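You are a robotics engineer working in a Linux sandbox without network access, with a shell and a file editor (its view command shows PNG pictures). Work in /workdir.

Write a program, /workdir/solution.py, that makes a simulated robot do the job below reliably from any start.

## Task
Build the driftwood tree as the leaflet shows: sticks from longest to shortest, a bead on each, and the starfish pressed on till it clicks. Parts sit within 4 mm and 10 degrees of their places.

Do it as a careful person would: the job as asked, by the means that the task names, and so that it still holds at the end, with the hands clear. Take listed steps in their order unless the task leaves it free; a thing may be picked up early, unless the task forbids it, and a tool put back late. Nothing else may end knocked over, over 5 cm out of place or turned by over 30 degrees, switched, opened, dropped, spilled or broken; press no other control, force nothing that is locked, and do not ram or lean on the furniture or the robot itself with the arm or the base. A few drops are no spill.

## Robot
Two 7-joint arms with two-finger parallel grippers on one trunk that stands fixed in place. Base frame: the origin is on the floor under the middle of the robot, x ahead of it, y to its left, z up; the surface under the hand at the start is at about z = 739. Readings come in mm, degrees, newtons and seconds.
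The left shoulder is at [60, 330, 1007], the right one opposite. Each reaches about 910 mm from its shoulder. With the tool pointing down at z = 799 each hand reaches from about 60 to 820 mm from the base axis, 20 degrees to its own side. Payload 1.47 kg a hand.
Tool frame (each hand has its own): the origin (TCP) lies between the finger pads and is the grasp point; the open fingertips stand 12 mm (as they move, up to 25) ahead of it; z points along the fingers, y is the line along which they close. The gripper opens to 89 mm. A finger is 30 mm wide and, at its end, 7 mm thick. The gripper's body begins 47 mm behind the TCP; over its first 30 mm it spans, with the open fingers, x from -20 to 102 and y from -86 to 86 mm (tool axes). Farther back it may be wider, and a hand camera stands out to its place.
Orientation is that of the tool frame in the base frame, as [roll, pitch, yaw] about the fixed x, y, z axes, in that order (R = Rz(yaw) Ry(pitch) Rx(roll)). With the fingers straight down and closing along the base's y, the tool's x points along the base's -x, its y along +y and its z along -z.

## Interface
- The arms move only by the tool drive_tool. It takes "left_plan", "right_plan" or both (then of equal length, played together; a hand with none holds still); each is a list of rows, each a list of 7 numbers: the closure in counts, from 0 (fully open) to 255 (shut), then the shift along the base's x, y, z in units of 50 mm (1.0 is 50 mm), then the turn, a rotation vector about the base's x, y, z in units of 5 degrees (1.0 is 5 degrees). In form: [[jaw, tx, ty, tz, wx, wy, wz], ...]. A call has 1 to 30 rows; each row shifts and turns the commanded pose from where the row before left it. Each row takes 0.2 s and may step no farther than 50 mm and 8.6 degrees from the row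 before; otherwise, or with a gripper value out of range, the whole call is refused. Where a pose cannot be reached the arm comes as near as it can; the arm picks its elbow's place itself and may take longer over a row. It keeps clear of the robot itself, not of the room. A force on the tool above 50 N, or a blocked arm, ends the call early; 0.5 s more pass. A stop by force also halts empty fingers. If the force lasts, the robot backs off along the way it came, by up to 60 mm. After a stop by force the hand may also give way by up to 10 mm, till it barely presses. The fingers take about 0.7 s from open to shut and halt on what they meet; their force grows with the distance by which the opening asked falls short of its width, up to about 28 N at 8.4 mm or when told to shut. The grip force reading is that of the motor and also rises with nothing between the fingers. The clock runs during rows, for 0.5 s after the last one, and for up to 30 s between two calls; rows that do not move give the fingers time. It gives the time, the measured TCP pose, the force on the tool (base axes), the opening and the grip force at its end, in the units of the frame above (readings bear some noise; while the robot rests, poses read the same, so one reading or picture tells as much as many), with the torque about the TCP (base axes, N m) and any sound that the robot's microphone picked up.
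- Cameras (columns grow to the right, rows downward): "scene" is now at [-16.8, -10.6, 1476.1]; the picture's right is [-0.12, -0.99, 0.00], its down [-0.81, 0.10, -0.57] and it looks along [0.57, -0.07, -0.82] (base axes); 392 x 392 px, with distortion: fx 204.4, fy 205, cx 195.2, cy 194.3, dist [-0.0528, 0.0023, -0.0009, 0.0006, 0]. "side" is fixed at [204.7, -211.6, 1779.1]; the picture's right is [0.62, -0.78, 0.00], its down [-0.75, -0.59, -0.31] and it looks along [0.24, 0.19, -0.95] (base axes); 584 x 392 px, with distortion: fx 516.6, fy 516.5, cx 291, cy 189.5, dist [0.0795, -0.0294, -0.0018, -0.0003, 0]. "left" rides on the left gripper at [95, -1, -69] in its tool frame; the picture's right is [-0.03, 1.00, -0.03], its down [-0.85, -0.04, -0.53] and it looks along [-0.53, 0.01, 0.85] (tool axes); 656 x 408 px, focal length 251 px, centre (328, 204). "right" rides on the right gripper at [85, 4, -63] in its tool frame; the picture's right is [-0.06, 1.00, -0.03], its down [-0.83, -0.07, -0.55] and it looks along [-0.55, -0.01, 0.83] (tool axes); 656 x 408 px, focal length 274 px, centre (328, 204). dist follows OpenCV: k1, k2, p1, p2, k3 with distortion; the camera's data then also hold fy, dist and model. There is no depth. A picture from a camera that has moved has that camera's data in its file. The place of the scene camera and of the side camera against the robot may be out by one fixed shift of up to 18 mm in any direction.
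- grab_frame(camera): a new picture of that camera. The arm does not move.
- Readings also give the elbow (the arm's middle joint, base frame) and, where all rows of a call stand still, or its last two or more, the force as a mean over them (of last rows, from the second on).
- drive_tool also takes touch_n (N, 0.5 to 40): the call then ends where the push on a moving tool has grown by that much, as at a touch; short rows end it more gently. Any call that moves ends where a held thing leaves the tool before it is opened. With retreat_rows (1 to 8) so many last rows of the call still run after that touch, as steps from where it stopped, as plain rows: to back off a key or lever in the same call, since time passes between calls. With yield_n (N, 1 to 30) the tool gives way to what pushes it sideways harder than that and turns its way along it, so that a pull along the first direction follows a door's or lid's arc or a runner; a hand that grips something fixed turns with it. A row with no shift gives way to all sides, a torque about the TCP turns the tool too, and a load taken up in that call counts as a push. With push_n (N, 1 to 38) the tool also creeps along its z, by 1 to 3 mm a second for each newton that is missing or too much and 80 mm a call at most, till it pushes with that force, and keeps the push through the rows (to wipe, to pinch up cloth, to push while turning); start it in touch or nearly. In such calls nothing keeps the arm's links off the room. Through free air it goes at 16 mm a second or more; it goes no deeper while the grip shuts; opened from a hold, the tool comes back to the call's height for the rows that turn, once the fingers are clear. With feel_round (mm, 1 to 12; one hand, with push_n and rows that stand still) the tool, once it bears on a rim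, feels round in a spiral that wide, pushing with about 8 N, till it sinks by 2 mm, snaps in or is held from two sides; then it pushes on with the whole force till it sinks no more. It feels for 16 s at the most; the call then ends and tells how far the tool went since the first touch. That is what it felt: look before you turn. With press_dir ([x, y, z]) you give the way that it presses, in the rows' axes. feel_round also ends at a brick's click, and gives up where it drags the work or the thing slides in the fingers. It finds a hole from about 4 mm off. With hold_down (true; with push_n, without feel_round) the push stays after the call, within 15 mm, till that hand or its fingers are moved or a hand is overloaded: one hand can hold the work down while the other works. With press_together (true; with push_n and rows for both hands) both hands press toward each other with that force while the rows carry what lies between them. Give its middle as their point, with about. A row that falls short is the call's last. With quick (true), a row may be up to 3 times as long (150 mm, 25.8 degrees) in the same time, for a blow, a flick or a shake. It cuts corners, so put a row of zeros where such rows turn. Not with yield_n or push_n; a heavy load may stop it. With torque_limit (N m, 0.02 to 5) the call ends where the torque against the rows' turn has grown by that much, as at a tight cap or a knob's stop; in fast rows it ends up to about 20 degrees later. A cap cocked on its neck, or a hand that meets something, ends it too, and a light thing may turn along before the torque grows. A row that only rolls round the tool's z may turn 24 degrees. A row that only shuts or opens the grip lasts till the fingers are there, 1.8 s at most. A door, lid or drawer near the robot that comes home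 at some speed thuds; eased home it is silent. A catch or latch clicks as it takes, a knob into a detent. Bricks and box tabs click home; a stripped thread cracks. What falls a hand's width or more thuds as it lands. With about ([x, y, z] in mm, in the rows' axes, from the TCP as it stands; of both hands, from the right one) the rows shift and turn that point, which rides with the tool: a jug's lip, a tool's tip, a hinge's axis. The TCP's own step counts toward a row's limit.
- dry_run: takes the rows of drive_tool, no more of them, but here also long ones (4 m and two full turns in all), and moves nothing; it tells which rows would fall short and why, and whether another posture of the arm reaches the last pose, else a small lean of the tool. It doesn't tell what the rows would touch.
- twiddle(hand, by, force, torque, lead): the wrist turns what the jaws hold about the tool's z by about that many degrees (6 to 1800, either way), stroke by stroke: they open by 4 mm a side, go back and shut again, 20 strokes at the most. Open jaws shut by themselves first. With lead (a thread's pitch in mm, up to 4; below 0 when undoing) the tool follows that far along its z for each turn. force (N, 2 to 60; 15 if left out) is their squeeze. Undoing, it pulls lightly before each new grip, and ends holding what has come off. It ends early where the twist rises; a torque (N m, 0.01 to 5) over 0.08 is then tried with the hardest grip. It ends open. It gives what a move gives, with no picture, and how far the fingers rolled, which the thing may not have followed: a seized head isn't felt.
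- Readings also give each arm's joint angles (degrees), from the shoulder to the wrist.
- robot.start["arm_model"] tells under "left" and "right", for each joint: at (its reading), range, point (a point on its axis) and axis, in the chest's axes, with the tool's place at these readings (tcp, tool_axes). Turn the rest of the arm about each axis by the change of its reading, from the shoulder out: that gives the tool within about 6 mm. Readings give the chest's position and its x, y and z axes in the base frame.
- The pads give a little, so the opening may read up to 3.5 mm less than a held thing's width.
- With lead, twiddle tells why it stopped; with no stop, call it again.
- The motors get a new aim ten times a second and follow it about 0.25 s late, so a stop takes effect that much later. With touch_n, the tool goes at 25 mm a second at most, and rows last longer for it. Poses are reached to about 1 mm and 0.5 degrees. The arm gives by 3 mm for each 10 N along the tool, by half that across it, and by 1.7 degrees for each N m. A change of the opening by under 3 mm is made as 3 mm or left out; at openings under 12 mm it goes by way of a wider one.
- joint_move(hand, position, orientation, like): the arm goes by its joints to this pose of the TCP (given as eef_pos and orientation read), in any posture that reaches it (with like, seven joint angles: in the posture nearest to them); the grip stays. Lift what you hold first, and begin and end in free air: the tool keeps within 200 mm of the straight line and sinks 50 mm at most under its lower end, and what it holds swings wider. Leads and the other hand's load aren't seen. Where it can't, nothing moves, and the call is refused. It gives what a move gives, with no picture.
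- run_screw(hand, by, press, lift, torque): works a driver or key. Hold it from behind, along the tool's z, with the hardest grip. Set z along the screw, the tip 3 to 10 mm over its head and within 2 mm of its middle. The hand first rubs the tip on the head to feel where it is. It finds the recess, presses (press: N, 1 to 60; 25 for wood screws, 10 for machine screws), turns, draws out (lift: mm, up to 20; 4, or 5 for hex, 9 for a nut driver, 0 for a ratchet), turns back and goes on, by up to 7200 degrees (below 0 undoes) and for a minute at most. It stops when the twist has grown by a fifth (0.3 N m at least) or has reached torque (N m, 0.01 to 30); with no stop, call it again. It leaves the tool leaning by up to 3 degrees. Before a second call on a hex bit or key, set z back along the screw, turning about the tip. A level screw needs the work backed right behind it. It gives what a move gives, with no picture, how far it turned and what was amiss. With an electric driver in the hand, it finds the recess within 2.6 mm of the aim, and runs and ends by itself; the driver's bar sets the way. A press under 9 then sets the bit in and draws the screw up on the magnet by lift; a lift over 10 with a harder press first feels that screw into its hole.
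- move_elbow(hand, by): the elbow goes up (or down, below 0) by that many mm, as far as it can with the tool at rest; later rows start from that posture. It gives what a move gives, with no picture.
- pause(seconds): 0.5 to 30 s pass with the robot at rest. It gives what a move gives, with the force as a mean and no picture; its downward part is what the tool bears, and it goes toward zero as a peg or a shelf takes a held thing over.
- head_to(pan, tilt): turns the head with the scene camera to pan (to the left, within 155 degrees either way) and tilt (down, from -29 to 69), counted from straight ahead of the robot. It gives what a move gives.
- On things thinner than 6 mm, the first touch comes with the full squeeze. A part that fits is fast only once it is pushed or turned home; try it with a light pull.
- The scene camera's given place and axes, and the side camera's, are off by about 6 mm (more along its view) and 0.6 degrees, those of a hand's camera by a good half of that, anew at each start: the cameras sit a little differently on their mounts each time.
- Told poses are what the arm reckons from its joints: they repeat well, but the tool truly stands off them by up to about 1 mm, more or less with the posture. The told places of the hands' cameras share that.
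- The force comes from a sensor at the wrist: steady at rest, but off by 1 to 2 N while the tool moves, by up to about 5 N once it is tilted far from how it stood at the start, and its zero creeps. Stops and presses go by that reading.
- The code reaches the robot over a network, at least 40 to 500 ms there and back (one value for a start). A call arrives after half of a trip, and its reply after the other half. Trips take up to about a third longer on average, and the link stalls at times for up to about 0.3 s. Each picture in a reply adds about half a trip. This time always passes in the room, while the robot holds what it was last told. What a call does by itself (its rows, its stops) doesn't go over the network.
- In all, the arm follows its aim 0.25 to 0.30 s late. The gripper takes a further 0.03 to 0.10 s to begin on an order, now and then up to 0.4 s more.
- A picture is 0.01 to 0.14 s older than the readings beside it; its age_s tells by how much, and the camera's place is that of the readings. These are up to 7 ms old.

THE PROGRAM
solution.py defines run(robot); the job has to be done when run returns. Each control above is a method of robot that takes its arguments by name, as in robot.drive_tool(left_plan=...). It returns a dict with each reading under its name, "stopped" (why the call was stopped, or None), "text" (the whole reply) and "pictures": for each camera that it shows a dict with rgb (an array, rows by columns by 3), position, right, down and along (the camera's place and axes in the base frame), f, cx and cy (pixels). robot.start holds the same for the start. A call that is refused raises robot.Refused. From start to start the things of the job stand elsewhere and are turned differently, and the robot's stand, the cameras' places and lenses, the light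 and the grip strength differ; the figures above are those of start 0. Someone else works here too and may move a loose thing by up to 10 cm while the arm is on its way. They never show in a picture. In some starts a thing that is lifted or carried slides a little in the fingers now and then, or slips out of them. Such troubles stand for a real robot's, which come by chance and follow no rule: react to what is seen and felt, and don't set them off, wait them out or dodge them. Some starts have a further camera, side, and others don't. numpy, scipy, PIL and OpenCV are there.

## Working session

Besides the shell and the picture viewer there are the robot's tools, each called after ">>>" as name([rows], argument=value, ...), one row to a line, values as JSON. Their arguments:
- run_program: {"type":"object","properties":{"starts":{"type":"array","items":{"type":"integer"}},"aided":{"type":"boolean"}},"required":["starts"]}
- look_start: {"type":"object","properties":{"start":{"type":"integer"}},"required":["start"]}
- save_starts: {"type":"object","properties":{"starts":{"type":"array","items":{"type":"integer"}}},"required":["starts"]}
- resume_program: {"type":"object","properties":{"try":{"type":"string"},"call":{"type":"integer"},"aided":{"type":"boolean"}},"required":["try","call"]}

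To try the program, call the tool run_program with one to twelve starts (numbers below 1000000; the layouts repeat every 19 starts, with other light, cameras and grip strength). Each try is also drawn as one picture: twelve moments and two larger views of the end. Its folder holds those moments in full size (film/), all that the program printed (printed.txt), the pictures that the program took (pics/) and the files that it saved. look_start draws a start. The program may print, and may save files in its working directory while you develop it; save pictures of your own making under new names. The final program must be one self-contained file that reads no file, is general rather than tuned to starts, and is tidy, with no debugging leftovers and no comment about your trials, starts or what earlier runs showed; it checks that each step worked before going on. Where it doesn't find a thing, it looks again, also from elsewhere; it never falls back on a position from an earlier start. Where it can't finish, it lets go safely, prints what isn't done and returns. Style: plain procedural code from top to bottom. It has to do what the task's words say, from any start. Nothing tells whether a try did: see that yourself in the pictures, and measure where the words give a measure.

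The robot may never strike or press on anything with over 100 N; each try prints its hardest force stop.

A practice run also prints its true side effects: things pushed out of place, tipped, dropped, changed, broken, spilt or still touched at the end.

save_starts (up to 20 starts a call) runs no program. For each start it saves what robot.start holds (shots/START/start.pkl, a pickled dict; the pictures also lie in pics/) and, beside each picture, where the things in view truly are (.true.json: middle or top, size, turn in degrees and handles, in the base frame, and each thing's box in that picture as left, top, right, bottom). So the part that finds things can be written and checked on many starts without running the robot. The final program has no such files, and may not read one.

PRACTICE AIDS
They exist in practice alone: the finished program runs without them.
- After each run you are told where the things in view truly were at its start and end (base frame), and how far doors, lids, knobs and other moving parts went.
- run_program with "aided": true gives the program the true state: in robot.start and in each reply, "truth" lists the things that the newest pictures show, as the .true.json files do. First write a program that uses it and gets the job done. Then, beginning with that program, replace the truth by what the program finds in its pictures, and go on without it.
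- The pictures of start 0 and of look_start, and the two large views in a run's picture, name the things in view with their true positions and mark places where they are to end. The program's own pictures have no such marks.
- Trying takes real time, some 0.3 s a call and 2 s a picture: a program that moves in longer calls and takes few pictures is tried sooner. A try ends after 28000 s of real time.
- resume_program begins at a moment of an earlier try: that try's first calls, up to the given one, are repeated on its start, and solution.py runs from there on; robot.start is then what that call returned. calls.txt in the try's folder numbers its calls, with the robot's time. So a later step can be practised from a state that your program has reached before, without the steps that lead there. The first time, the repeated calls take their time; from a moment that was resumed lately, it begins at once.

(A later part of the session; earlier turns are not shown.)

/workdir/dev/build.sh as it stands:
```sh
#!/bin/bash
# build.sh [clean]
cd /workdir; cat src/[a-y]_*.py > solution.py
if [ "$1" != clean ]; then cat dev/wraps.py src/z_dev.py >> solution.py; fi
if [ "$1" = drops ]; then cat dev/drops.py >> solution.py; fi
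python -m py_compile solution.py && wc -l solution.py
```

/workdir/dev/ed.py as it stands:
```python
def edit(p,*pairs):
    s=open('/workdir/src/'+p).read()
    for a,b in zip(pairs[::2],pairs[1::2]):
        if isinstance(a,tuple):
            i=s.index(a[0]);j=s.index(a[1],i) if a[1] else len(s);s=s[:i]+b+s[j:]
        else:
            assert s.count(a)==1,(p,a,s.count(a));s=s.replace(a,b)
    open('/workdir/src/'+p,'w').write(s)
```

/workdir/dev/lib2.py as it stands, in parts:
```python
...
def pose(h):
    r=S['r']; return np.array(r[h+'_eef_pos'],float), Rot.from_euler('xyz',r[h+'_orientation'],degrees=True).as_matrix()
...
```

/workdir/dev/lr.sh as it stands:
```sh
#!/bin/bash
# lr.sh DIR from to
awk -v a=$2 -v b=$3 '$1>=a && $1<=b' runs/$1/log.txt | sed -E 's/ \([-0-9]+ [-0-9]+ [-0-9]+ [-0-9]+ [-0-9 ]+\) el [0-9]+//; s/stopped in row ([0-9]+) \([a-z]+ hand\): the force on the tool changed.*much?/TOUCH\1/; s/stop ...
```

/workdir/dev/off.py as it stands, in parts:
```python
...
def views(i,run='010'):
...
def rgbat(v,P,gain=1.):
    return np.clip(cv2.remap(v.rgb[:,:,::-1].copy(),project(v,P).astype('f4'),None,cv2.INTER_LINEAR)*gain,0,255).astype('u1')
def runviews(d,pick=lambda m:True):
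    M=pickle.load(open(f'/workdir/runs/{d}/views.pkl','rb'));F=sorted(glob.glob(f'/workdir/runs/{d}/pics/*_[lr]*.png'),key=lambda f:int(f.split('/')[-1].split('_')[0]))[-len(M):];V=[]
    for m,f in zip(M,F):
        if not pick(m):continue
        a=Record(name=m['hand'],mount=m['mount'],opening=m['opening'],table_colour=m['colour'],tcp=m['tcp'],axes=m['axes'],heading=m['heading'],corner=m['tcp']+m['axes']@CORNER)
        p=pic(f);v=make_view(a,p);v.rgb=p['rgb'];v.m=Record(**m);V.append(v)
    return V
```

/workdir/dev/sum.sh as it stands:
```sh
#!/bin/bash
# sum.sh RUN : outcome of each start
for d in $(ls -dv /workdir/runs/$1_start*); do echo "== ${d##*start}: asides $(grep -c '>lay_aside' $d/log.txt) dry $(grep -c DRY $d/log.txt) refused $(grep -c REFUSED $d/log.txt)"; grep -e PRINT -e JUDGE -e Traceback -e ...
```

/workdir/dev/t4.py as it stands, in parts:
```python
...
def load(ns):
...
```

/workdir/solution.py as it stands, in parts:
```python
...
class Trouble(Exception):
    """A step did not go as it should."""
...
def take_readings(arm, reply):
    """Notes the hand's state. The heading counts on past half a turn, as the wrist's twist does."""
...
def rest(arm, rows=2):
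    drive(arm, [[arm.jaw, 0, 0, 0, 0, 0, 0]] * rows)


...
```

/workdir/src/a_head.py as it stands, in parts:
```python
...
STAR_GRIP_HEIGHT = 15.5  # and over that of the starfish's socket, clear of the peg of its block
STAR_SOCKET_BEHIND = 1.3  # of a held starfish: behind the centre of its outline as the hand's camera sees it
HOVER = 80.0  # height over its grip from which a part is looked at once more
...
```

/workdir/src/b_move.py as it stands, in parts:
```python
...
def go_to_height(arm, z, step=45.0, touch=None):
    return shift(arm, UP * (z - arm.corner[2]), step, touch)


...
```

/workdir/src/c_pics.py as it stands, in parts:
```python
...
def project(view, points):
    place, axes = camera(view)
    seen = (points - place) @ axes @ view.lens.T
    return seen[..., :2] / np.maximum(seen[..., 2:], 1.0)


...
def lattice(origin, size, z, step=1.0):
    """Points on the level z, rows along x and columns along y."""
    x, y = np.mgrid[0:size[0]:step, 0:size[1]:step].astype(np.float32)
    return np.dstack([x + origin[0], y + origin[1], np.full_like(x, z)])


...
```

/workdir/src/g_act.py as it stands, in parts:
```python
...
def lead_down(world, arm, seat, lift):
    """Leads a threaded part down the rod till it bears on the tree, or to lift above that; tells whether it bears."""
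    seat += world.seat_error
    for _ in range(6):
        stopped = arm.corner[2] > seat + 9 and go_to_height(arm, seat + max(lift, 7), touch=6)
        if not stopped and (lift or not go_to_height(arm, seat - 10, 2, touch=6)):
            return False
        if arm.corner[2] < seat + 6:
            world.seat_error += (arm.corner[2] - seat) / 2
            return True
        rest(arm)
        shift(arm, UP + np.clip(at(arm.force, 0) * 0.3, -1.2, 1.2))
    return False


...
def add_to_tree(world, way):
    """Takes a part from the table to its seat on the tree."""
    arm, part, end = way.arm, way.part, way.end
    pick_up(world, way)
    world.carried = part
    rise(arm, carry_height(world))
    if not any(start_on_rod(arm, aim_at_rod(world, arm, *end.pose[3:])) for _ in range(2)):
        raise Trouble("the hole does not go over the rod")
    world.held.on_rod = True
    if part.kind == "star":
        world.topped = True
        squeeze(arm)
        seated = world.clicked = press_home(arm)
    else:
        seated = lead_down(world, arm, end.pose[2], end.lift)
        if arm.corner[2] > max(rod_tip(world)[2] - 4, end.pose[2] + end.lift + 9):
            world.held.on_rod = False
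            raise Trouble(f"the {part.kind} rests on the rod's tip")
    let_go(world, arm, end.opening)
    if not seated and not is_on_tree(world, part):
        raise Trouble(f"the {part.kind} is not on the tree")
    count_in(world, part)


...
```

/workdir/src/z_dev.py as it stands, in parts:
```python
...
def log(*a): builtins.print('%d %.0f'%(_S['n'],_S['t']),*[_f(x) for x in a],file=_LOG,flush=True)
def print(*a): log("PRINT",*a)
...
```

```bash
cd /workdir; dev/sum.sh 052; cat src/z_dev.py; cat dev/wraps.py; grep -n ">add_to_tree\|>lay_aside" runs/052_start125/log.txt | cut -c1-200
```

```text
== 124: asides 3 dry 0 refused 0
586 1105 The tree is built.
586 1105 JUDGE 0:-1/z-1 1:-1/z-1 2:+0/z-1 3:-1/z-2 4:-1/z-2 5:-1/z-1 6:-1/z-2 7:-1/z+1 loose ()
586 1105 END real 1358.5 cpu 30.45
== 125: asides 5 dry 0 refused 0
639 968 The tree is built.
639 968 JUDGE 0:-1/z-1 1:+0/z+0 2:+0/z+0 3:+1/z-1 4:+15/z-1 5:+0/z-1 6:-1/z+0 7:+0/z+1 loose ()
639 968 END real 1200.26 cpu 35.4
== 129: asides 5 dry 0 refused 0
638 1160 The tree is built.
638 1160 JUDGE 0:+1/z+0 1:+2/z+0 2:+2/z+0 3:+2/z+0 4:+1/z-1 5:+1/z-1 6:+0/z-1 7:+1/z+1 loose ()
638 1160 END real 1317.07 cpu 44.03


# ======== DEV TAIL ========
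import pickle, time, traceback, builtins
_LOG=open('log.txt','w');_S={'t':0,'n':0,'truth':{}};_VIEWS=[]
def _f(x):
    if isinstance(x,np.ndarray): return str(np.round(x.astype(float),1).tolist()) if x.size<9 else 'arr'
    if isinstance(x,(float,np.floating)): return str(round(float(x),2))
    if isinstance(x,(list,tuple)): return '('+' '.join(_f(y) for y in x[:16])+')'
    if isinstance(x,Record):
        if hasattr(x,'shoulder'): return x.name
        if hasattr(x,'lens'): return 'view%d'%getattr(x,'n',-1)
        if hasattr(x,'arms'): return ''
        return '{'+' '.join(k+'='+_f(v) for k,v in vars(x).items() if k not in('view','pixel','slant','hole','breadth','home','laid','width','length'))+'}'
    return str(x)
def log(*a): builtins.print('%d %.0f'%(_S['n'],_S['t']),*[_f(x) for x in a],file=_LOG,flush=True)
def print(*a): log("PRINT",*a)
class _Robot:
    def __init__(s,r): s.r=r;s.start=r.start;s.Refused=r.Refused
    def __getattr__(s,name):
        def call(**k):
            try:r=getattr(s.r,name)(**k)
            except s.Refused as e: log('  REFUSED',name,k.get('position'),k.get('like'),str(e)[:200]);raise
            _S['n']+=1;_S['t']=r.get('time_s',_S['t'])
            extra={a:b for a,b in r.items() if not a.startswith(('left_','right_','chest','head ','truth','pict','text','time','stopped')) and 'joints allow' not in a}
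            if name=='dry_run':
                if any('short' in a for a in r): log('  DRY',str(extra)[:230])
            elif name=='grab_frame': _S['truth']=r.get('truth')
            elif name=='pause': h=_S['h'];log('    rest',np.array(r[h+'_eef_pos'])+Rotation.from_euler('xyz',r[h+'_orientation'],degrees=True).as_matrix()@CORNER,r.get('heard') or '')
            else:
                h=_S['h']=k.get('hand') or ('left' if 'left_plan' in k else 'right')
                R=Rotation.from_euler('xyz',r[h+'_orientation'],degrees=True).as_matrix()
                log('    mv',h[0],np.array(r[h+'_eef_pos'])+R@CORNER,round(bearing(R[:,0])),'F',r[h+'_contact_force'],'w',r[h+'_gripper_width'],[int(a) for a in r[h+'_joint angles']],'el',int(r[h+'_elbow'][2]),(r['stopped'] or '')[:70],extra or '')
            return r
        return call
def _wrap(name,pre=False):
    f=globals()[name]
    def g(*a,**k):
        if pre: log('>'+name,*a)
        t=time.process_time();r=f(*a,**k);t=time.process_time()-t
        if not pre: log(' ',name,'->',r if not(isinstance(r,list) and len(r)>7) else len(r),'cpu %.1f'%t if t>1 else '')
        return r
    globals()[name]=g
for _n in _POST: _wrap(_n)
for _n in _PRE: _wrap(_n,True)
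_look=look
def look(arm):
    v=_look(arm);v.n=_S['n'];w=_S.get('w')
    _VIEWS.append(dict(n=v.n,hand=arm.name,tcp=arm.tcp,axes=arm.axes,opening=arm.opening,heading=arm.heading,mount=arm.mount,colour=arm.table_colour,truth=_S['truth'],
        by=traceback.extract_stack()[-2].name,table=w.table,scale=w.scale,built=w.built,stone=getattr(w,'stone',None) and w.stone.xy.copy(),held=w.held and w.held.part.kind))
    pickle.dump(_VIEWS,open('views.pkl','wb'))
    if _S['truth']: log('   truth',[(t['name'][:9],t['centre'],t['yaw'],t['tilt']) for t in _S['truth'] if apart(t['centre'],arm.corner)<20 or 'base' in t['name']])
    return v
_fs=first_survey
def first_survey(w,a):
    _S['w']=w
    try:_fs(w,a)
    finally:
        log('SURVEY',w.table,w.scale,getattr(w,'stone',0),getattr(w,'leaflet',0),getattr(w,'colours',0),[(a.mount,a.eye,passing_lean(a)) for a in w.arms.values()])
        for p in w.loose: log('   ',p)
        strip=lambda r:Record(**{k:v for k,v in vars(r).items() if k not in('robot','view')})
        pickle.dump(Record(**{**vars(w),'arms':{k:strip(a) for k,a in w.arms.items()},'loose':[strip(p) for p in w.loose],'kit':[strip(p) for p in w.loose]}),open('world.pkl','wb'))
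_run=run
def run(robot):
    t=time.time()
    try:
        _run(_Robot(robot))
        if robot.start.get('truth'):
            T=robot.grab_frame(camera='scene')['truth'];b=[x for x in T if 'base' in x['name']][0];w=_S['w']
            o=[];A=[x for x in T if x is not b and x['name'][:3] in('dri','sea','sta')]
            for x in sorted([x for x in A if apart(x['centre'],b['centre'])<8 and 'bead' not in x['name']],key=lambda x:x['centre'][2]):
                k=7 if 'star' in x['name'] else abs(STICK_LENGTHS-x['size'][0]/w.scale).argmin()
                dz=x['centre'][2]-(b['foot_top_z'][1]+20*w.scale if k==7 else b['foot_top_z'][0]+seat_height(w,2*k)+8*w.scale)
                o.append('%d:%+d/z%+d'%(k,wrap(x['yaw']-b['yaw']-(STICK_TURNS+(0,))[k],180),round(dz))+(' T%d'%x['tilt'] if x['tilt']>2 else '')+(' off%.0f'%apart(x['centre'],b['centre']) if apart(x['centre'],b['centre'])>2.5 else ''))
            log('JUDGE',*o,'loose',[(x['name'][:5],x['centre']) for x in A if apart(x['centre'],b['centre'])>=8])
    except Exception: log(traceback.format_exc());builtins.print("CRASHED: see log.txt")
    finally: log('END real',time.time()-t,'cpu',time.process_time())
_POST='check_from_above is_on_tree spot_rod_tip spot_hole_in_hand aim_at_rod press_home start_on_rod spot_stray spot_star'.split()
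_PRE='add_to_tree lay_aside make_safe lead_down press_from_above tip_over'.split()
53:36 56 >lay_aside  {arm=right part={xy=[703.9, 11.0] yaw=8.78 warm=0.14 green=0.52 kind=bead colour=green stray=False number=None} grip={cost=2.4 pose=[702.1, 9.2, 744.9, 45.0, 30.0] short=2.5 openi
79:61 96 >lay_aside  {arm=left part={xy=[718.0, 305.7] yaw=86.66 warm=0.54 green=0.09 kind=stick colour=wood stray=False number=0} grip={cost=4.06 pose=[717.2, 290.7, 744.9, 86.7, 0.0] short=15.0 open
105:86 141 >add_to_tree  {arm=left part={xy=[379.4, 141.6] yaw=-88.37 warm=0.53 green=0.09 kind=stick colour=wood stray=False number=0} grip={cost=1.28 pose=[379.4, 141.6, 744.9, -88.4, 56.8] short=0.
142:117 193 >add_to_tree  {arm=left part={xy=[447.5, -132.6] yaw=15.78 warm=0.14 green=0.5 kind=bead colour=green stray=False number=None} grip={cost=0.01 pose=[447.5, -132.6, 744.9, -45.0, 56.8] shor
178:147 242 >add_to_tree  {arm=left part={xy=[440.3, 216.6] yaw=88.13 warm=0.54 green=0.09 kind=stick colour=wood stray=False number=1} grip={cost=1.42 pose=[440.3, 216.6, 744.9, -91.9, 56.8] short=0.
214:177 290 >add_to_tree  {arm=left part={xy=[391.3, -107.0] yaw=17.49 warm=-0.45 green=-0.07 kind=bead colour=blue stray=False number=None} grip={cost=0.12 pose=[391.3, -107.0, 744.9, -60.0, 56.8] sh
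251:208 339 >lay_aside  {arm=left part={xy=[610.1, 301.7] yaw=-79.62 warm=0.54 green=0.09 kind=stick colour=wood stray=False number=2} grip={cost=1.6 pose=[605.2, 328.9, 744.9, -79.6, 30.0] short=27.6
276:232 374 >add_to_tree  {arm=left part={xy=[617.9, 239.9] yaw=-44.89 warm=0.54 green=0.1 kind=stick colour=wood stray=False number=2} grip={cost=0.36 pose=[617.9, 239.9, 744.9, -44.9, 56.8] short=0.
313:263 422 >add_to_tree  {arm=left part={xy=[458.9, -204.0] yaw=-88.64 warm=0.36 green=0.07 kind=bead colour=white stray=False number=None} grip={cost=0.4 pose=[458.9, -204.0, 744.9, -15.0, 56.8] sho
353:297 474 >lay_aside  {arm=right part={xy=[652.8, -162.7] yaw=-72.51 warm=0.56 green=0.1 kind=stick colour=wood stray=False number=3} grip={cost=6.87 pose=[660.0, -185.6, 744.9, 107.5, 30.0] short=2
380:323 515 >add_to_tree  {arm=left part={xy=[477.1, -139.4] yaw=-16.23 warm=0.53 green=0.09 kind=stick colour=wood stray=False number=3} grip={cost=0.27 pose=[477.1, -139.4, 744.9, -16.2, 56.8] short
417:354 564 >add_to_tree  {arm=right part={xy=[597.7, -40.5] yaw=16.89 warm=0.12 green=0.54 kind=bead colour=green stray=False number=None} grip={cost=0.0 pose=[597.7, -40.5, 744.9, 30.0, 56.1] short=
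454:385 612 >add_to_tree  {arm=left part={xy=[518.5, 234.9] yaw=-86.35 warm=0.55 green=0.1 kind=stick colour=wood stray=False number=4} grip={cost=1.11 pose=[518.5, 234.9, 744.9, -86.3, 40.0] short=0.
491:416 660 >add_to_tree  {arm=left part={xy=[501.2, 110.2] yaw=71.09 warm=-0.6 green=-0.06 kind=bead colour=blue stray=False number=None} grip={cost=0.12 pose=[501.2, 110.2, 744.9, -30.0, 40.0] short
527:446 703 >add_to_tree  {arm=left part={xy=[462.3, 19.6] yaw=89.23 warm=0.53 green=0.08 kind=stick colour=wood stray=False number=5} grip={cost=0.62 pose=[462.3, 19.6, 744.9, -90.8, 40.0] short=0.0 
563:476 744 >add_to_tree  {arm=left part={xy=[496.9, -190.4] yaw=-30.48 warm=0.32 green=0.05 kind=bead colour=white stray=False number=None} grip={cost=0.01 pose=[496.9, -190.4, 744.9, -45.0, 56.8] sh
600:507 788 >add_to_tree  {arm=left part={xy=[526.8, -75.6] yaw=8.19 warm=0.53 green=0.09 kind=stick colour=wood stray=False number=6} grip={cost=0.54 pose=[526.8, -75.6, 744.9, 8.2, 40.0] short=0.0 o
637:538 832 >add_to_tree  {arm=left part={xy=[398.0, -5.6] yaw=-26.13 warm=0.1 green=0.53 kind=bead colour=green stray=False number=None} grip={cost=0.2 pose=[398.0, -5.6, 744.9, -45.0, 40.0] short=0.
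677:572 879 >lay_aside  {arm=right part={kind=star colour=orange number=0 xy=[593.0, -188.1] yaw=62.84 stray=False match=0.82} grip={cost=0.44 pose=[591.8, -190.4, 774.0, 62.8, 30.0] short=2.5 opening
702:595 915 >add_to_tree  {arm=left part={kind=star colour=orange number=0 xy=[480.4, -18.9] yaw=1.37 stray=False match=0.93} grip={cost=0.36 pose=[480.4, -18.9, 759.2, 1.4, 36.0] short=0.0 opening=32
```

```bash
cd /workdir && sed -n 454p runs/052_start125/log.txt; dev/lr.sh 052_start125 386 447 150; python - <<'E'
import pickle
V=pickle.load(open('/workdir/runs/052_start125/views.pkl','rb'))
for v in V:
    if v['n']>380 and v['truth']:
        print(v['n'],v['by'],[(t['centre'],t['yaw'],t['tilt']) for t in v['truth'] if 'stick' in t['name'] and 105<t['size'][0]<125])
E
```

```text
385 612 >add_to_tree  {arm=left part={xy=[518.5, 234.9] yaw=-86.35 warm=0.55 green=0.1 kind=stick colour=wood stray=False number=4} grip={cost=1.11 pose=[518.5, 234.9, 744.9, -86.3, 40.0] short=0.0 opening=42.5 lift=0.0} end={cost=1.05 pose=[619.4, 83.4, 907.9, -89.3, 40.0] short=0.0 opening=42.5 lift=0.0} cost=2.46}
386 615 mv l [518.5 235.5 825.7] -86 F (-0.7 -0.7 0.2) w 46.8 
387 616 rest [518.6 235.6 825.7] 
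388 616 truth ((stone tre (620.0 84.0 879.0) -68.0 0) (driftwood (520.0 235.0 753.0) -90.0 0))
388 616 check_from_above -> None 
389 618 rest [518.6 235.6 825.7] 
390 619 mv l [519.0 232.6 810.8] -86 F (-0.5 -0.8 0.3) w 42.8 
391 620 rest [519.0 232.7 810.9] 
392 623 mv l [518.8 232.5 754.4] -86 F (-0.7 -1.0 0.3) w 42.8 
393 625 mv l [519.5 233.1 742.8] -86 F (-0.2 -0.8 1.0) w 42.8 TOUCH11 
394 626 mv l [519.3 232.7 744.1] -86 F (-0.5 -1.0 0.4) w 42.8 
395 627 mv l [519.3 232.8 744.1] -86 F (-0.4 -1.0 0.4) w 25.9 
396 629 mv l [519.0 232.7 768.7] -86 F (-0.5 -1.0 0.0) w 25.9 
397 632 mv l [519.1 232.8 1043.8] -86 F (-0.6 -0.9 -0.1) w 25.9 
398 634 mv l [656.7 109.1 1043.0] -89 F (-0.5 -0.8 0.0) w 25.9 
399 635 rest [656.7 109.1 1042.9] 
400 635 truth ((stone tre (620.0 84.0 879.0) -68.0 0) (driftwood (657.0 112.0 1052.0) -89.0 0))
401 637 mv l [582.9 107.8 1042.3] -90 F (-0.4 -1.0 0.3) w 25.9 
402 638 rest [582.7 107.7 1041.9] 
403 638 truth ((stone tre (620.0 84.0 879.0) -68.0 0) (driftwood (583.0 110.0 1051.0) -90.0 0))
403 638 spot_rod_tip -> ([618.4 82.9 1014.4] 0.49) 
403 638 spot_hole_in_hand -> ([-1.2 -0.6] 0.63) 
403 638 aim_at_rod -> [619.1 81.7 1015.6 -89.3 40.0] 
404 639 mv l [618.6 81.2 1029.1] -89 F (-0.7 -0.8 -0.4) w 25.9 
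405 640 rest [618.8 81.3 1029.4] 
406 642 mv l [617.9 82.4 1024.0] -89 F (-0.3 -0.6 0.0) w 25.9 
407 643 rest [617.9 82.4 1023.7] 
408 644 mv l [618.8 82.5 1023.5] -89 F (-0.3 -0.7 0.0) w 25.9 
409 647 mv l [618.7 81.6 1006.4] -89 F (-0.4 -0.8 -0.1) w 25.9 
409 647 start_on_rod -> True 
409 647 >lead_down left 907.85 0.0
410 651 mv l [618.7 81.9 914.2] -89 F (-0.6 -1.0 -0.2) w 25.9 
411 653 mv l [619.4 81.8 906.3] -89 F (-0.6 -0.8 1.1) w 25.9 TOUCH8 
412 654 mv l [619.4 81.8 906.2] -89 F (-0.5 -1.0 0.2) w 43.2 
413 656 mv l [619.4 81.4 926.4] -89 F (-0.5 -0.8 0.0) w 43.2 
414 657 mv l [618.6 81.7 1083.3] -89 F (-0.7 -1.1 0.1) w 43.2 
415 660 mv l [501.6 110.1 1084.8] -30 F (-0.3 -0.5 0.5) w 43.2 
416 660 >add_to_tree {arm=left part={xy=[501.2 110.2] yaw=71.09 warm=-0.6 green=-0.06 kind=bead colour=blue stray=False number=None} grip={cost=0.12 p
417 663 mv l [501.0 109.7 824.8] -29 F (-0.2 -0.3 0.4) w 43.2 
418 664 rest [500.9 110.0 825.0] 
419 664 truth ((stone tre (620.0 84.0 879.0) -68.0 0) (sea glass (503.0 111.0 750.0) -86.0 0))
419 664 check_from_above -> None 
420 665 rest [500.8 110.0 825.0] 
421 667 mv l [502.3 109.8 809.6] -30 F (-0.4 -0.6 0.3) w 39.1 
422 668 rest [502.3 109.8 809.6] 
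423 670 mv l [502.4 109.7 754.8] -30 F (-0.3 -0.4 0.2) w 39.1 
424 673 mv l [502.2 109.9 743.2] -30 F (-0.7 -0.5 0.9) w 39.1 TOUCH11 
425 674 mv l [502.2 109.8 744.2] -30 F (-0.3 -0.6 0.2) w 39.1 
426 675 mv l [502.2 109.8 744.2] -30 F (-0.4 -0.5 0.3) w 24.0 
427 676 mv l [502.5 110.1 768.9] -30 F (-0.5 -0.6 0.1) w 24.0 
428 680 mv l [502.1 110.1 1044.8] -29 F (-0.3 -0.9 -0.1) w 24.0 
429 681 mv l [617.1 128.6 1043.0] -30 F (-0.5 -0.6 0.0) w 24.0 
430 682 rest [617.2 128.5 1042.3] 
431 682 truth ((stone tre (620.0 84.0 879.0) -68.0 0) (sea glass (618.0 130.0 1049.0) -86.0 0))
432 683 mv l [578.6 62.6 1043.4] -30 F (-0.6 -0.8 0.0) w 24.0 
433 684 rest [578.8 63.0 1043.0] 
434 684 truth ((stone tre (620.0 84.0 879.0) -68.0 0) (sea glass (579.0 64.0 1049.0) -86.0 0))
434 684 spot_rod_tip -> ([619.4 83.4 1013.9] 0.53) 
434 684 spot_hole_in_hand -> ([0.0 0.2] 0.74) 
434 684 aim_at_rod -> [619.3 83.2 1015.1 -30.0 40.0] 
435 685 mv l [619.9 83.3 1028.5] -30 F (-0.4 -0.7 0.0) w 24.0 
436 686 rest [619.5 83.2 1028.4] 
437 687 mv l [619.5 83.0 1023.4] -30 F (-0.1 -0.5 0.0) w 24.0 
438 688 rest [619.6 83.1 1023.6] 
439 691 mv l [619.5 83.3 1005.3] -30 F (-0.4 -0.4 0.0) w 24.0 
439 691 start_on_rod -> True 
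439 691 >lead_down left 925.52 0.0
440 695 mv l [618.9 83.1 931.3] -30 F (-0.5 -0.7 0.2) w 24.0 
441 697 mv l [619.1 83.1 923.8] -30 F (-0.3 -0.3 0.6) w 24.0 TOUCH8 
442 698 mv l [619.1 83.3 923.8] -30 F (-0.4 -0.6 0.3) w 39.1 
443 699 mv l [619.4 83.0 943.7] -30 F (-0.5 -0.7 0.0) w 39.1 
444 701 mv l [619.2 83.4 1084.1] -30 F (-0.5 -0.7 0.1) w 39.1 
445 703 mv l [462.0 19.2 1085.0] -90 F (-0.5 -0.7 -0.1) w 39.1 
446 703 >add_to_tree {arm=left part={xy=[462.3 19.6] yaw=89.23 warm=0.53 green=0.08 kind=stick colour=wood stray=False number=5} grip={cost=0.62 pose=
447 705 mv l [462.6 20.5 824.3] -91 F (-0.6 -0.8 0.2) w 46.4 
388 check_from_above [([520.0, 235.0, 753.0], -90.0, 0)]
400 aim_at_rod [([657.0, 112.0, 1052.0], -89.0, 0)]
403 aim_at_rod [([583.0, 110.0, 1051.0], -90.0, 0)]
419 check_from_above [([620.0, 85.0, 915.0], -89.0, 0)]
431 aim_at_rod [([620.0, 85.0, 915.0], -89.0, 0)]
434 aim_at_rod [([620.0, 85.0, 915.0], -89.0, 0)]
449 check_from_above [([620.0, 85.0, 915.0], -74.0, 0)]
461 aim_at_rod [([620.0, 85.0, 915.0], -74.0, 0)]
464 aim_at_rod [([620.0, 85.0, 915.0], -74.0, 0)]
479 check_from_above [([620.0, 85.0, 915.0], -74.0, 0)]
491 aim_at_rod [([620.0, 85.0, 915.0], -74.0, 0)]
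494 aim_at_rod [([620.0, 85.0, 915.0], -74.0, 0)]
510 check_from_above [([620.0, 85.0, 915.0], -74.0, 0)]
523 aim_at_rod [([620.0, 85.0, 915.0], -74.0, 0)]
526 aim_at_rod [([620.0, 85.0, 915.0], -74.0, 0)]
541 check_from_above [([620.0, 85.0, 915.0], -74.0, 0)]
553 aim_at_rod [([620.0, 85.0, 915.0], -74.0, 0)]
556 aim_at_rod [([620.0, 85.0, 915.0], -74.0, 0)]
575 check_from_above [([620.0, 85.0, 915.0], -74.0, 0)]
592 look_wide [([620.0, 85.0, 915.0], -74.0, 0)]
598 check_from_above [([620.0, 85.0, 915.0], -74.0, 0)]
608 aim_at_rod [([620.0, 85.0, 915.0], -74.0, 0)]
611 aim_at_rod [([620.0, 85.0, 915.0], -74.0, 0)]
```

```bash
cd /workdir && cat > dev/turnstat.py <<'E'
import pickle,glob,numpy as np,sys
wrap=lambda a,p=360:(a+p/2)%p-p/2
R=[]
for f in sorted(glob.glob('/workdir/runs/0*/views.pkl')):
    d=f.split('/')[-2]
    if int(d[:3])<int(sys.argv[1]): continue
    try:V=[v for v in pickle.load(open(f,'rb')) if v.get('truth')]
    except Exception: continue
    for b in range(1,15):
        A=[v for v in V if v['built']==b and v['by']=='aim_at_rod'];B=[v for v in V if v['built']==b+1]
        if not A or not B: continue
        a=A[-1]
        def on(v):
            base=v['stone']
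            return {round(t['size'][0]):t for t in v['truth'] if 'stick' in t['name'] and np.hypot(*(np.array(t['centre'][:2])-base))<6}
        s0=on(a)
        if not s0: continue
        k=min(s0)
        s1=[on(v) for v in B if k in on(v)]
        if not s1: continue
        corner=a['tcp']+a['axes']@[-15,0,25]
        h=[t for t in a['truth'] if np.linalg.norm(np.array(t['centre'])-corner)<20]
        gh=corner[2]-h[0]['foot_top_z'][0] if h else np.nan
        R.append((d,b,wrap(s1[0][k]['yaw']-s0[k]['yaw']),wrap(a['heading']-s0[k]['yaw']),np.degrees(np.arcsin(a['axes'][2,0])),gh,a['hand']))
for par in (1,0):
    Q=[r for r in R if r[1]%2==par]
    print('beads' if par else 'sticks',len(Q),np.bincount([int(abs(r[2])) for r in Q]),'gh',np.nanpercentile([r[5] for r in Q],[5,50,95]).round(1))
    for r in Q:
        if abs(r[2])>=2: print(r[0],'stick',(r[1]-1)//2,'d %+d rel %d lean %d gh %.1f'%r[2:6],r[6])
Q=[r for r in R if r[1]==9]
print(sorted((int(r[3]),int(r[4]),int(r[2])) for r in Q))
E
python dev/turnstat.py 16; sed -n '/^def tree_heights/,/^def obstacles/p;/^def placings/,/^def ways_to_tree/p' src/e_plan.py
```

```text
beads 327 [297  28   1   0   0   0   0   0   0   0   0   0   0   0   0   1] gh [-0.2  0.8  1.8]
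044_start1023 stick 1 d +2 rel 41 lean 56 gh 0.6 left
052_start125 stick 4 d +15 rel 58 lean 39 gh -0.0 left
sticks 277 [261  16] gh [-0.2  0.8  2.8]
[(-123, 39, 0), (-120, 39, 0), (-98, 40, 0), (-97, 40, 0), (-96, 39, 0), (-96, 40, 1), (-87, 40, 0), (-82, 39, 0), (-81, 40, 0), (-80, 40, 0), (-80, 40, 0), (-49, 39, 0), (-38, 39, 0), (-27, 40, 0), (-18, 40, 0), (-18, 40, 0), (-8, 39, 0), (-8, 40, -1), (-7, 39, 0), (-7, 56, 0), (-6, 55, 0), (-6, 56, 0), (1, 39, 0), (30, 40, 0), (30, 40, 0), (46, 40, 0), (58, 39, 15), (58, 40, 0), (60, 40, 0), (68, 40, -1), (70, 40, 0), (71, 40, 0), (77, 40, 0), (88, 56, 0), (89, 57, 0), (101, 40, 0), (120, 57, 0), (135, 40, 0), (137, 39, 0), (140, 40, 0), (164, 40, 0), (165, 40, 0), (166, 39, 0), (167, 40, 0), (173, 57, 0), (179, 40, 0)]
def tree_heights(world, built):
    """The height map of the stone, the rod and the sticks among the first so many parts."""
    stone, scale = world.stone, world.scale
    heights = sum(footprint(stone.xy, stone.yaw, *(size * scale * STONE_SIZE)) * share * seat_height(world, 0)
                  for size, share in ((1.02, 0.7), (0.9, 0.3)))
    for number in range((built + 1) // 2):
        cells = footprint(stone.xy, stone.yaw + STICK_TURNS[number], STICK_LENGTHS[number] * scale + 8, 32 * scale)
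        heights[cells] = seat_height(world, 2 * number + 1)
    heights[footprint(stone.xy, 0, 0, 26)] = ROD_HEIGHT * scale
    return heights


def map_room(world, bare):
    """Maps the table's free top, and the heights of what stands on it besides the kit."""
    bare = bare[::CELL, ::CELL]
    top = convex_hull(bare)
    kit = cv2.dilate(np.uint8(tree_heights(world, world.built) > 0), disc(24 / CELL)) > 0
    for part in world.loose:
        if part.kind != "star":
            kit |= part_footprint(world, part, 6)
    others = cv2.morphologyEx(cv2.erode(top, disc(24 / CELL)) & np.uint8(~bare & ~kit), cv2.MORPH_OPEN, disc(5))
    heights = cv2.morphologyEx(others, cv2.MORPH_CLOSE, disc(24 / CELL)) * CLUTTER_HEIGHT
    if world.block is not None:
        block = footprint(world.block, 0, 0, 100 * world.scale)
        heights[block] = np.minimum(heights[block], BLOCK_HEIGHT * world.scale)
    offsets = lattice(AREA_ORIGIN, AREA_SIZE, 0, CELL) - at(world.leaflet.xy, 0)
    behind, beside = offsets @ level(world.leaflet.yaw), offsets @ level(world.leaflet.yaw + 90)
    sheet = (behind > -2) & (abs(beside) < LEAFLET_SIZE[0] / 2 + 4)
    heights[sheet] = np.minimum(8 + behind[sheet] * np.tan(np.radians(LEAFLET_SLOPE)), 265)
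    world.room, world.table_top = heights, cv2.erode(top, disc(2 * TABLE_MARGIN / CELL), borderValue=0) > 0


def obstacles(world, built=None, ignored=()):
def placings(world, part, built):
    """For each arm and lean, the ways to stand at the seat of the next part."""
    maps = obstacles(world, ignored=[part])
    seat = at(world.stone.xy, world.table + seat_height(world, built) + GRIP_HEIGHT)
    headings = headings_along(part, wanted_yaw(world, built))
    return [(arm, lean, stances(world, arm, WIDTH[part.kind], seat, headings, lean, maps, most_lift=60))
            for arm in world.arms.values() for lean in leans_for(world, arm, built)]


def ways_to_tree(world, part, ends, maps):
```

```bash
cd /workdir && cat dev/off.py | head -60; cat > dev/t9.py <<'E'
import sys;sys.path.insert(0,'/workdir/dev')
from off import *
V=runviews('052_start125',lambda m:m['n'] in(388,431,434,461,464))
out=[]
for v in V:
    c=np.array([620,85,915.]) if v.m.n>400 else np.array([520,235,753.])
    p=np.int32(project(v,c));print(v.m.n,p,vars(v).keys())
E
python dev/t9.py
```

```text
import sys;sys.path.insert(0,'/workdir/dev')
from util import *
def load(*names):
    g={}
    exec(compile(''.join(open(f).read() for f in sorted(glob.glob('/workdir/src/[a-y]_*.py'))),'src','exec'),g);return g
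G=load();globals().update({k:v for k,v in G.items() if not k.startswith('__')})
def views(i,run='010'):
    d=start(i);arms={};mnt={}
    for h in HANDS:
        arms[h]=Record(name=h,mount=np.zeros(6),opening=88.8,table_colour=np.zeros(4,'f4'))
        p=d['pictures'][h];R=Rotation.from_euler('xyz',d[h+'_orientation'],degrees=True).as_matrix()
        mnt[h]=(R.T@(np.array(p['position'])-d[h+'_eef_pos']),R.T@np.array([p['right'],p['down'],p['along']]).T)
    V=[]
    for f in sorted(glob.glob(f'/workdir/runs/{run}_start{i}/pics/*_[lr]*.png'))[2:]:
        p=pic(f);h=f.split('_')[-1][:-4];a=arms[h]
        a.axes=np.array([p['right'],p['down'],p['along']]).T@mnt[h][1].T;a.tcp=p['position']-a.axes@mnt[h][0]
        a.corner=a.tcp+a.axes@CORNER;a.heading=bearing(a.axes[:,0])
        v=make_view(a,p);v.rgb=p['rgb'];V.append(v)
    for h in HANDS: learn_table_colour(arms[h],[v for v in V if v.arm is arms[h]],739)
    return arms,V
def pview(f,arms):
    r,q=pickle.load(open(f,'rb'));h,p=list(r['pictures'].items())[0];a=arms[h]
    a.tcp=np.array(q[h+'_eef_pos']);a.axes=Rotation.from_euler('xyz',q[h+'_orientation'],degrees=True).as_matrix();a.opening=q[h+'_gripper_width']
    a.corner=a.tcp+a.axes@CORNER;a.heading=bearing(a.axes[:,0])
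    v=make_view(a,p);v.rgb=p['rgb'];v.corner=a.tcp+a.axes@CORNER;v.truth=r.get('truth');return v
def rgbat(v,P,gain=1.):
    return np.clip(cv2.remap(v.rgb[:,:,::-1].copy(),project(v,P).astype('f4'),None,cv2.INTER_LINEAR)*gain,0,255).astype('u1')
def runviews(d,pick=lambda m:True):
    M=pickle.load(open(f'/workdir/runs/{d}/views.pkl','rb'));F=sorted(glob.glob(f'/workdir/runs/{d}/pics/*_[lr]*.png'),key=lambda f:int(f.split('/')[-1].split('_')[0]))[-len(M):];V=[]
    for m,f in zip(M,F):
        if not pick(m):continue
        a=Record(name=m['hand'],mount=m['mount'],opening=m['opening'],table_colour=m['colour'],tcp=m['tcp'],axes=m['axes'],heading=m['heading'],corner=m['tcp']+m['axes']@CORNER)
        p=pic(f);v=make_view(a,p);v.rgb=p['rgb'];v.m=Record(**m);V.append(v)
    return V
388 [315 276] dict_keys(['arm', 'tcp', 'axes', 'corner', 'heading', 'told_place', 'told_axes', 'lens', 'image', 'rgb', 'm'])
431 [359 247] dict_keys(['arm', 'tcp', 'axes', 'corner', 'heading', 'told_place', 'told_axes', 'lens', 'image', 'rgb', 'm'])
434 [280 240] dict_keys(['arm', 'tcp', 'axes', 'corner', 'heading', 'told_place', 'told_axes', 'lens', 'image', 'rgb', 'm'])
461 [360 247] dict_keys(['arm', 'tcp', 'axes', 'corner', 'heading', 'told_place', 'told_axes', 'lens', 'image', 'rgb', 'm'])
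464 [280 241] dict_keys(['arm', 'tcp', 'axes', 'corner', 'heading', 'told_place', 'told_axes', 'lens', 'image', 'rgb', 'm'])
```

```bash
cd /workdir && cat > dev/t9.py <<'E'
import sys;sys.path.insert(0,'/workdir/dev')
from off import *
V=runviews('052_start125',lambda m:m['n'] in(388,431,434,461,464,592))
out=[]
for v in V:
    c=np.array([620,85,920.]) if v.m.n>400 else np.array([520,235,757.])
    P=lattice(c[:2]-100,(200,200),c[2],0.5)[::-1,::-1]
    out.append(rgbat(v,P,1.2))
cv2.imwrite('/workdir/view/turn125.png',np.vstack([np.hstack(out[:3]),np.hstack(out[3:])]))
E
python dev/t9.py
```

```text
(no output)
```

View /workdir/view/turn125.png

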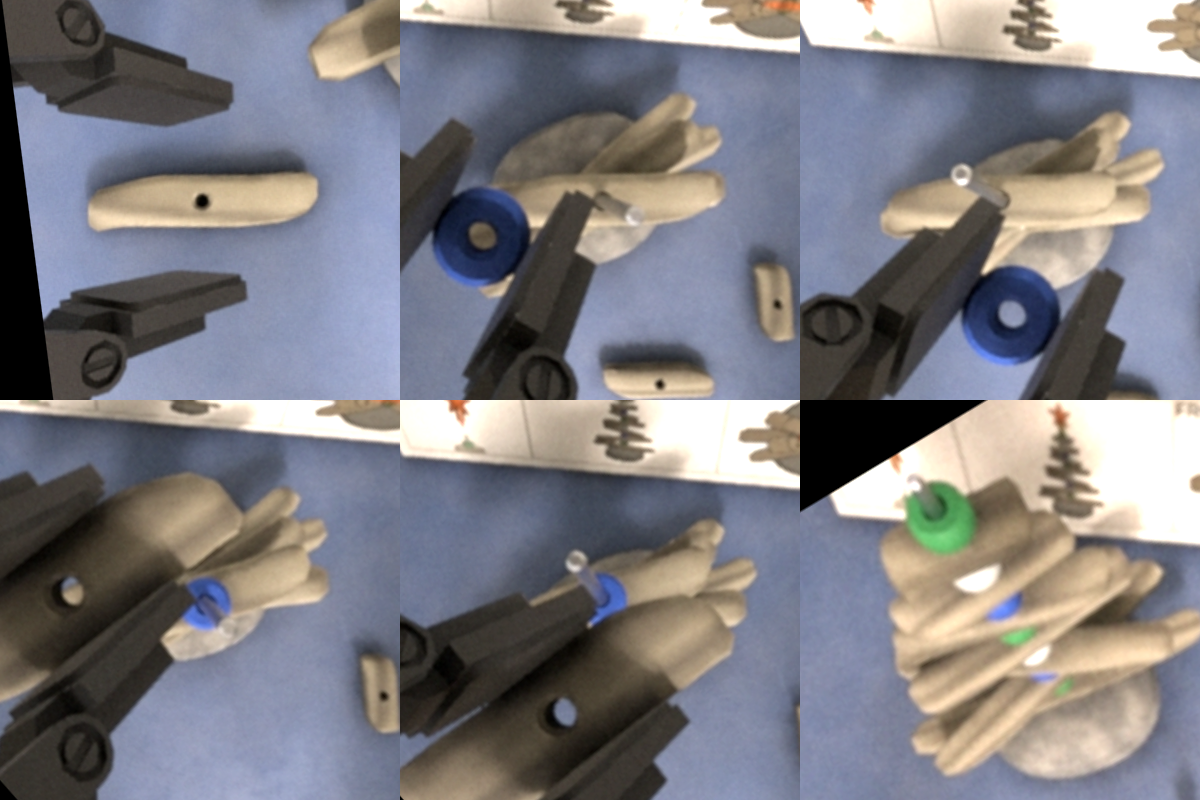

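```bash
cd /workdir && cat > dev/seatstat.py <<'E'
import pickle,glob,re,numpy as np,sys
R=[]
for f in sorted(glob.glob('/workdir/runs/0*/views.pkl')):
    d=f.split('/')[-2]
    if int(d[:3])<int(sys.argv[1]): continue
    try:V=[v for v in pickle.load(open(f,'rb')) if v.get('truth')]
    except Exception: continue
    L=open(f'/workdir/runs/{d}/log.txt').read().split('\n')
    for i,l in enumerate(L):
        if '>lead_down' not in l: continue
        n=int(l.split()[0]);A=[v for v in V if v['n']<=n and v['by']=='aim_at_rod']
        if not A or A[-1]['built']%2==0 or float(l.split()[-1])>5: continue
        a=A[-1];S=[t['foot_top_z'][1] for t in a['truth'] if 'stick' in t['name'] and np.hypot(*(np.array(t['centre'][:2])-a['stone']))<6]
        z=[eval(re.search(r'\[.*?\]',x)[0])[2] for x in L[i+1:i+5] if ' mv ' in x]
        if S and z:R.append((round(min(z)-max(S),1),d,a['built']))
print(len(R),np.percentile([r[0] for r in R],[0,1,5,25,50,75,95,100]).round(1));print(sorted(R)[:8]);print([r for r in R if r[1]=='052_start125'])
E
python dev/seatstat.py 24; sed -n '/^def stances/,/^def placings/p' src/e_plan.py
```

```text
216 [ -1.9  -0.5  -0.3   0.3   0.6   1.1   7.5 167.8]
[(-1.9, '052_start124', 7), (-0.9, '031_start21', 9), (-0.5, '031_start30', 3), (-0.5, '050_start112', 9), (-0.5, '050_start114', 11), (-0.5, '052_start124', 3), (-0.3, '031_start15', 1), (-0.3, '031_start15', 13)]
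[(1.4, '052_start125', 1), (2.0, '052_start125', 3), (9.5, '052_start125', 5), (0.3, '052_start125', 7), (-0.2, '052_start125', 9), (1.8, '052_start125', 11), (0.5, '052_start125', 13)]
def stances(world, arm, width, place, headings, lean, maps, short=0.0, most_lift=0.0):
    """The ways in which a hand can stand round a part so wide at a place, or that far short of it, best first."""
    found = []
    for heading in headings:
        pose = pose_for(arm, place - short * level(heading), heading, lean)
        cost, fits = strain(arm, pose) + bad_record(world.failed, arm, pose), []
        if cost == np.inf or too_far(arm, raised(pose, carry_height(world) if most_lift else pose[2] + HOVER)):
            continue
        for slack, margins, penalty in CLEARANCES:
            opening = width * world.scale + slack
            lift = lift_needed(world, arm, pose, opening, [maps[margin] for margin in margins])
            if lift > most_lift:
                break
            fits.append(Record(cost=cost + penalty + 3 * (lift > 0) + lift / 10, pose=pose, short=short,
                               opening=opening, lift=lift))
        found += cheapest(fits, 1)
    return cheapest(found)


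def grips(world, arm, part, lean, maps, short=0.0, headings=None):
    dip = 2 * CORNER[0] * np.sin(np.radians(min(lean, 0)))  # leaning back, the other corner is the lower one
    place = at(part.xy, world.table + grip_height(world, part) + dip)
    return stances(world, arm, WIDTH[part.kind], place, headings or headings_along(part, part.yaw), lean, maps, short)


def wanted_yaw(world, built):
    return world.stone.yaw + (STICK_TURNS[built // 2] if built < STAR_TURN else 0)


def placings(world, part, built):
```

```bash
cd /workdir && python - <<'E'
import sys;sys.path.insert(0,'dev')
from ed import edit
edit('a_head.py','STAR_SOCKET_BEHIND = 1.3','BEAD_GAP = 2.5  # a bead is let go this far over its seat, so that the fingertips do not turn the stick under it\nSTAR_SOCKET_BEHIND = 1.3')
edit('g_act.py','''    """Leads a threaded part down the rod till it bears on the tree, or to lift above that; tells whether it bears."""''',
'''    """Leads a threaded part down the rod till it bears, or to lift above that; tells whether it is at its seat."""''',
'''go_to_height(arm, seat + max(lift, 7), touch=6)
        if not stopped and (lift or not go_to_height(arm, seat - 10, 2, touch=6)):
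            return False
''','''go_to_height(arm, seat + (lift or 7), touch=6)
        if not stopped and lift:
            return lift <= BEAD_GAP
        if not stopped and not go_to_height(arm, seat - 10, 2, touch=6):
            return False
''','lead_down(world, arm, end.pose[2], end.lift)','lead_down(world, arm, end.pose[2], max(end.lift, BEAD_GAP * (part.kind == "bead")))')
E
cat dev/drops.py | head -50; grep -h ">lead_down" runs/04[4-9]*/log.txt runs/05*/log.txt | awk '{print int($NF)}' | sort -n | uniq -c
```

```text
# ---- dev only: makes parts fall, to practise the recoveries
_DROPS={2:'roll',4:'over',8:'stone',12:'stone',14:'stone'}
_pick=pick_up
def pick_up(w,way):
    _pick(w,way);arm=way.arm
    how=None if way.laid else _DROPS.pop(w.built,None)
    if not how: return
    log('DROP',how);R=arm.robot;P=lambda rows,**k:take_readings(arm,R.drive_tool(**{arm.name+'_plan':rows},**k))
    rise(arm,carry_height(w));p=pose_of(arm)
    if how=='roll':
        m=obstacles(w,w.built,[way.part]);d=ndimage.distance_transform_edt((m[0]==0)&w.table_top);X=lattice(AREA_ORIGIN,AREA_SIZE,0,CELL)
        xy=X.reshape(-1,3)[(np.minimum(d,45)-np.hypot(X[...,0]-p[0],X[...,1]-p[1])/30).argmax()]
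        come_down(arm,np.r_[xy[:2],w.table+110,p[3:]]);s=np.sign(level(p[3]+90)@(arm.corner-arm.shoulder));a=(s*level(p[3])*8/5).tolist()
        P([[arm.jaw,0,0,0,*a]]*10,about=(arm.corner-arm.tcp).tolist());P([[arm.jaw,0,0,-.1,0,0,0]]*12,touch_n=4)
        P([[120,0,0,0,0,0,0]]*3);P([[120,*(-arm.axes[:,2]*.3).tolist(),0,0,0]]*3);P([[120,0,0,.5,0,0,0]]*4);P([[120,0,0,.2,*(-np.array(a)).tolist()]]*10,about=(arm.corner-arm.tcp).tolist())
    else:
        if how=='over':
            o=min([q for q in w.loose if q.kind=='stick' and q is not way.part],key=lambda q:apart(q.xy,p));come_down(arm,np.r_[o.xy+[22,10],w.table+70,p[3]+20,p[4]])
        if how=='stone': move_to(arm,aiming_poses(w,*way.end.pose[3:])[0])
        P([[100,0,0,0,0,0,0]]*3)
    rest(arm)
    296 0
```

```bash
cd /workdir && cat > dev/rodslip.py <<'E'

# ---- dev only: sticks slip out of the fingers high on the rod
_ld=lead_down
def lead_down(w,arm,seat,lift):
    if w.built%2==0:
        take_readings(arm,arm.robot.drive_tool(**{arm.name+'_plan':[[arm.jaw-20,0,0,-.1,0,0,0]]*3}));rest(arm)
        raise Trouble("the fingers are empty")
    return _ld(w,arm,seat,lift)
E
dev/build.sh && cat dev/rodslip.py >> solution.py
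```

```text
1709 solution.py
```

>>> run_program(starts=[125,127], aided=true)

```text
start 125: the program ran to its end; ended at 949 s after 668 calls; force stops 0; side effects: none; picture: runs/053_start125/film.png
truly, at the start (base frame, mm): stone tree base middle [620.0, 84.0, 879.0], turned -69.0 degrees; driftwood stick middle [721.0, 305.0, 753.0], turned 85.0 degrees; sea glass bead middle [449.0, -133.0, 750.0], turned 108.0 degrees; driftwood stick middle [442.0, 217.0, 753.0], turned -90.0 degrees; sea glass bead middle [392.0, -106.0, 750.0], turned -147.0 degrees; driftwood stick middle [612.0, 302.0, 753.0], turned 99.0 degrees; sea glass bead middle [459.0, -204.0, 750.0], turned 7.0 degrees; driftwood stick middle [655.0, -164.0, 753.0], turned 107.0 degrees; sea glass bead middle [705.0, 11.0, 750.0], turned 59.0 degrees; driftwood stick middle [520.0, 235.0, 753.0], turned -90.0 degrees; sea glass bead middle [503.0, 111.0, 750.0], turned -86.0 degrees; driftwood stick middle [464.0, 20.0, 753.0], turned -88.0 degrees; sea glass bead middle [498.0, -190.0, 750.0], turned 58.0 degrees; driftwood stick middle [529.0, -76.0, 753.0], turned 4.0 degrees; sea glass bead middle [400.0, -5.0, 750.0], turned 102.0 degrees; starfish topper middle [594.0, -189.0, 798.0], turned 64.0 degrees
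truly, at the end (base frame, mm): stone tree base middle [620.0, 84.0, 879.0], turned -69.0 degrees; driftwood stick middle [620.0, 84.0, 794.0], turned -69.0 degrees; sea glass bead middle [620.0, 85.0, 810.0], turned 119.0 degrees; driftwood stick middle [620.0, 85.0, 825.0], turned -43.0 degrees; sea glass bead middle [620.0, 85.0, 840.0], turned -121.0 degrees; driftwood stick middle [620.0, 85.0, 855.0], turned 91.0 degrees; sea glass bead middle [620.0, 84.0, 870.0], turned -17.0 degrees; driftwood stick middle [620.0, 84.0, 885.0], turned -42.0 degrees; sea glass bead middle [621.0, 84.0, 900.0], turned 41.0 degrees; driftwood stick middle [620.0, 84.0, 915.0], turned -85.0 degrees; sea glass bead middle [620.0, 85.0, 930.0], turned -80.0 degrees; driftwood stick middle [620.0, 84.0, 945.0], turned -52.0 degrees; sea glass bead middle [621.0, 84.0, 960.0], turned 66.0 degrees; driftwood stick middle [620.0, 84.0, 976.0], turned -68.0 degrees; sea glass bead middle [620.0, 84.0, 991.0], turned 116.0 degrees; starfish topper middle [620.0, 84.0, 1038.0], turned -68.0 degrees

start 127: the program ran to its end; ended at 902 s after 631 calls; force stops 0; side effects: none; picture: runs/053_start127/film.png
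truly, at the start (base frame, mm): stone tree base middle [532.0, -32.0, 862.0], turned -80.0 degrees; driftwood stick middle [331.0, 162.0, 739.0], turned -103.0 degrees; sea glass bead middle [655.0, -127.0, 737.0], turned 19.0 degrees; driftwood stick middle [660.0, 142.0, 739.0], turned 86.0 degrees; sea glass bead middle [351.0, 6.0, 737.0], turned 152.0 degrees; driftwood stick middle [511.0, 191.0, 739.0], turned -89.0 degrees; sea glass bead middle [392.0, -80.0, 737.0], turned 148.0 degrees; driftwood stick middle [401.0, 114.0, 739.0], turned 79.0 degrees; sea glass bead middle [413.0, -135.0, 737.0], turned -52.0 degrees; driftwood stick middle [628.0, -243.0, 739.0], turned 71.0 degrees; sea glass bead middle [303.0, -163.0, 737.0], turned -42.0 degrees; driftwood stick middle [590.0, 165.0, 739.0], turned 76.0 degrees; sea glass bead middle [430.0, -254.0, 737.0], turned -162.0 degrees; driftwood stick middle [521.0, -183.0, 739.0], turned 178.0 degrees; sea glass bead middle [458.0, -301.0, 737.0], turned 129.0 degrees; starfish topper middle [514.0, -312.0, 783.0], turned -155.0 degrees
truly, at the end (base frame, mm): stone tree base middle [532.0, -32.0, 862.0], turned -80.0 degrees; driftwood stick middle [533.0, -32.0, 780.0], turned -83.0 degrees; sea glass bead middle [533.0, -32.0, 971.0], turned 15.0 degrees; driftwood stick middle [532.0, -32.0, 809.0], turned 124.0 degrees; sea glass bead middle [532.0, -32.0, 912.0], turned 109.0 degrees; driftwood stick middle [532.0, -32.0, 838.0], turned 84.0 degrees; sea glass bead middle [532.0, -33.0, 941.0], turned -170.0 degrees; driftwood stick middle [532.0, -32.0, 868.0], turned 113.0 degrees; sea glass bead middle [532.0, -32.0, 794.0], turned -30.0 degrees; driftwood stick middle [532.0, -32.0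, 897.0], turned 74.0 degrees; sea glass bead middle [532.0, -32.0, 824.0], turned 8.0 degrees; driftwood stick middle [532.0, -32.0, 926.0], turned 121.0 degrees; sea glass bead middle [533.0, -32.0, 853.0], turned -123.0 degrees; driftwood stick middle [533.0, -32.0, 956.0], turned 88.0 degrees; sea glass bead middle [532.0, -32.0, 882.0], turned 162.0 degrees; starfish topper middle [532.0, -32.0, 1016.0], turned -79.0 degrees
```

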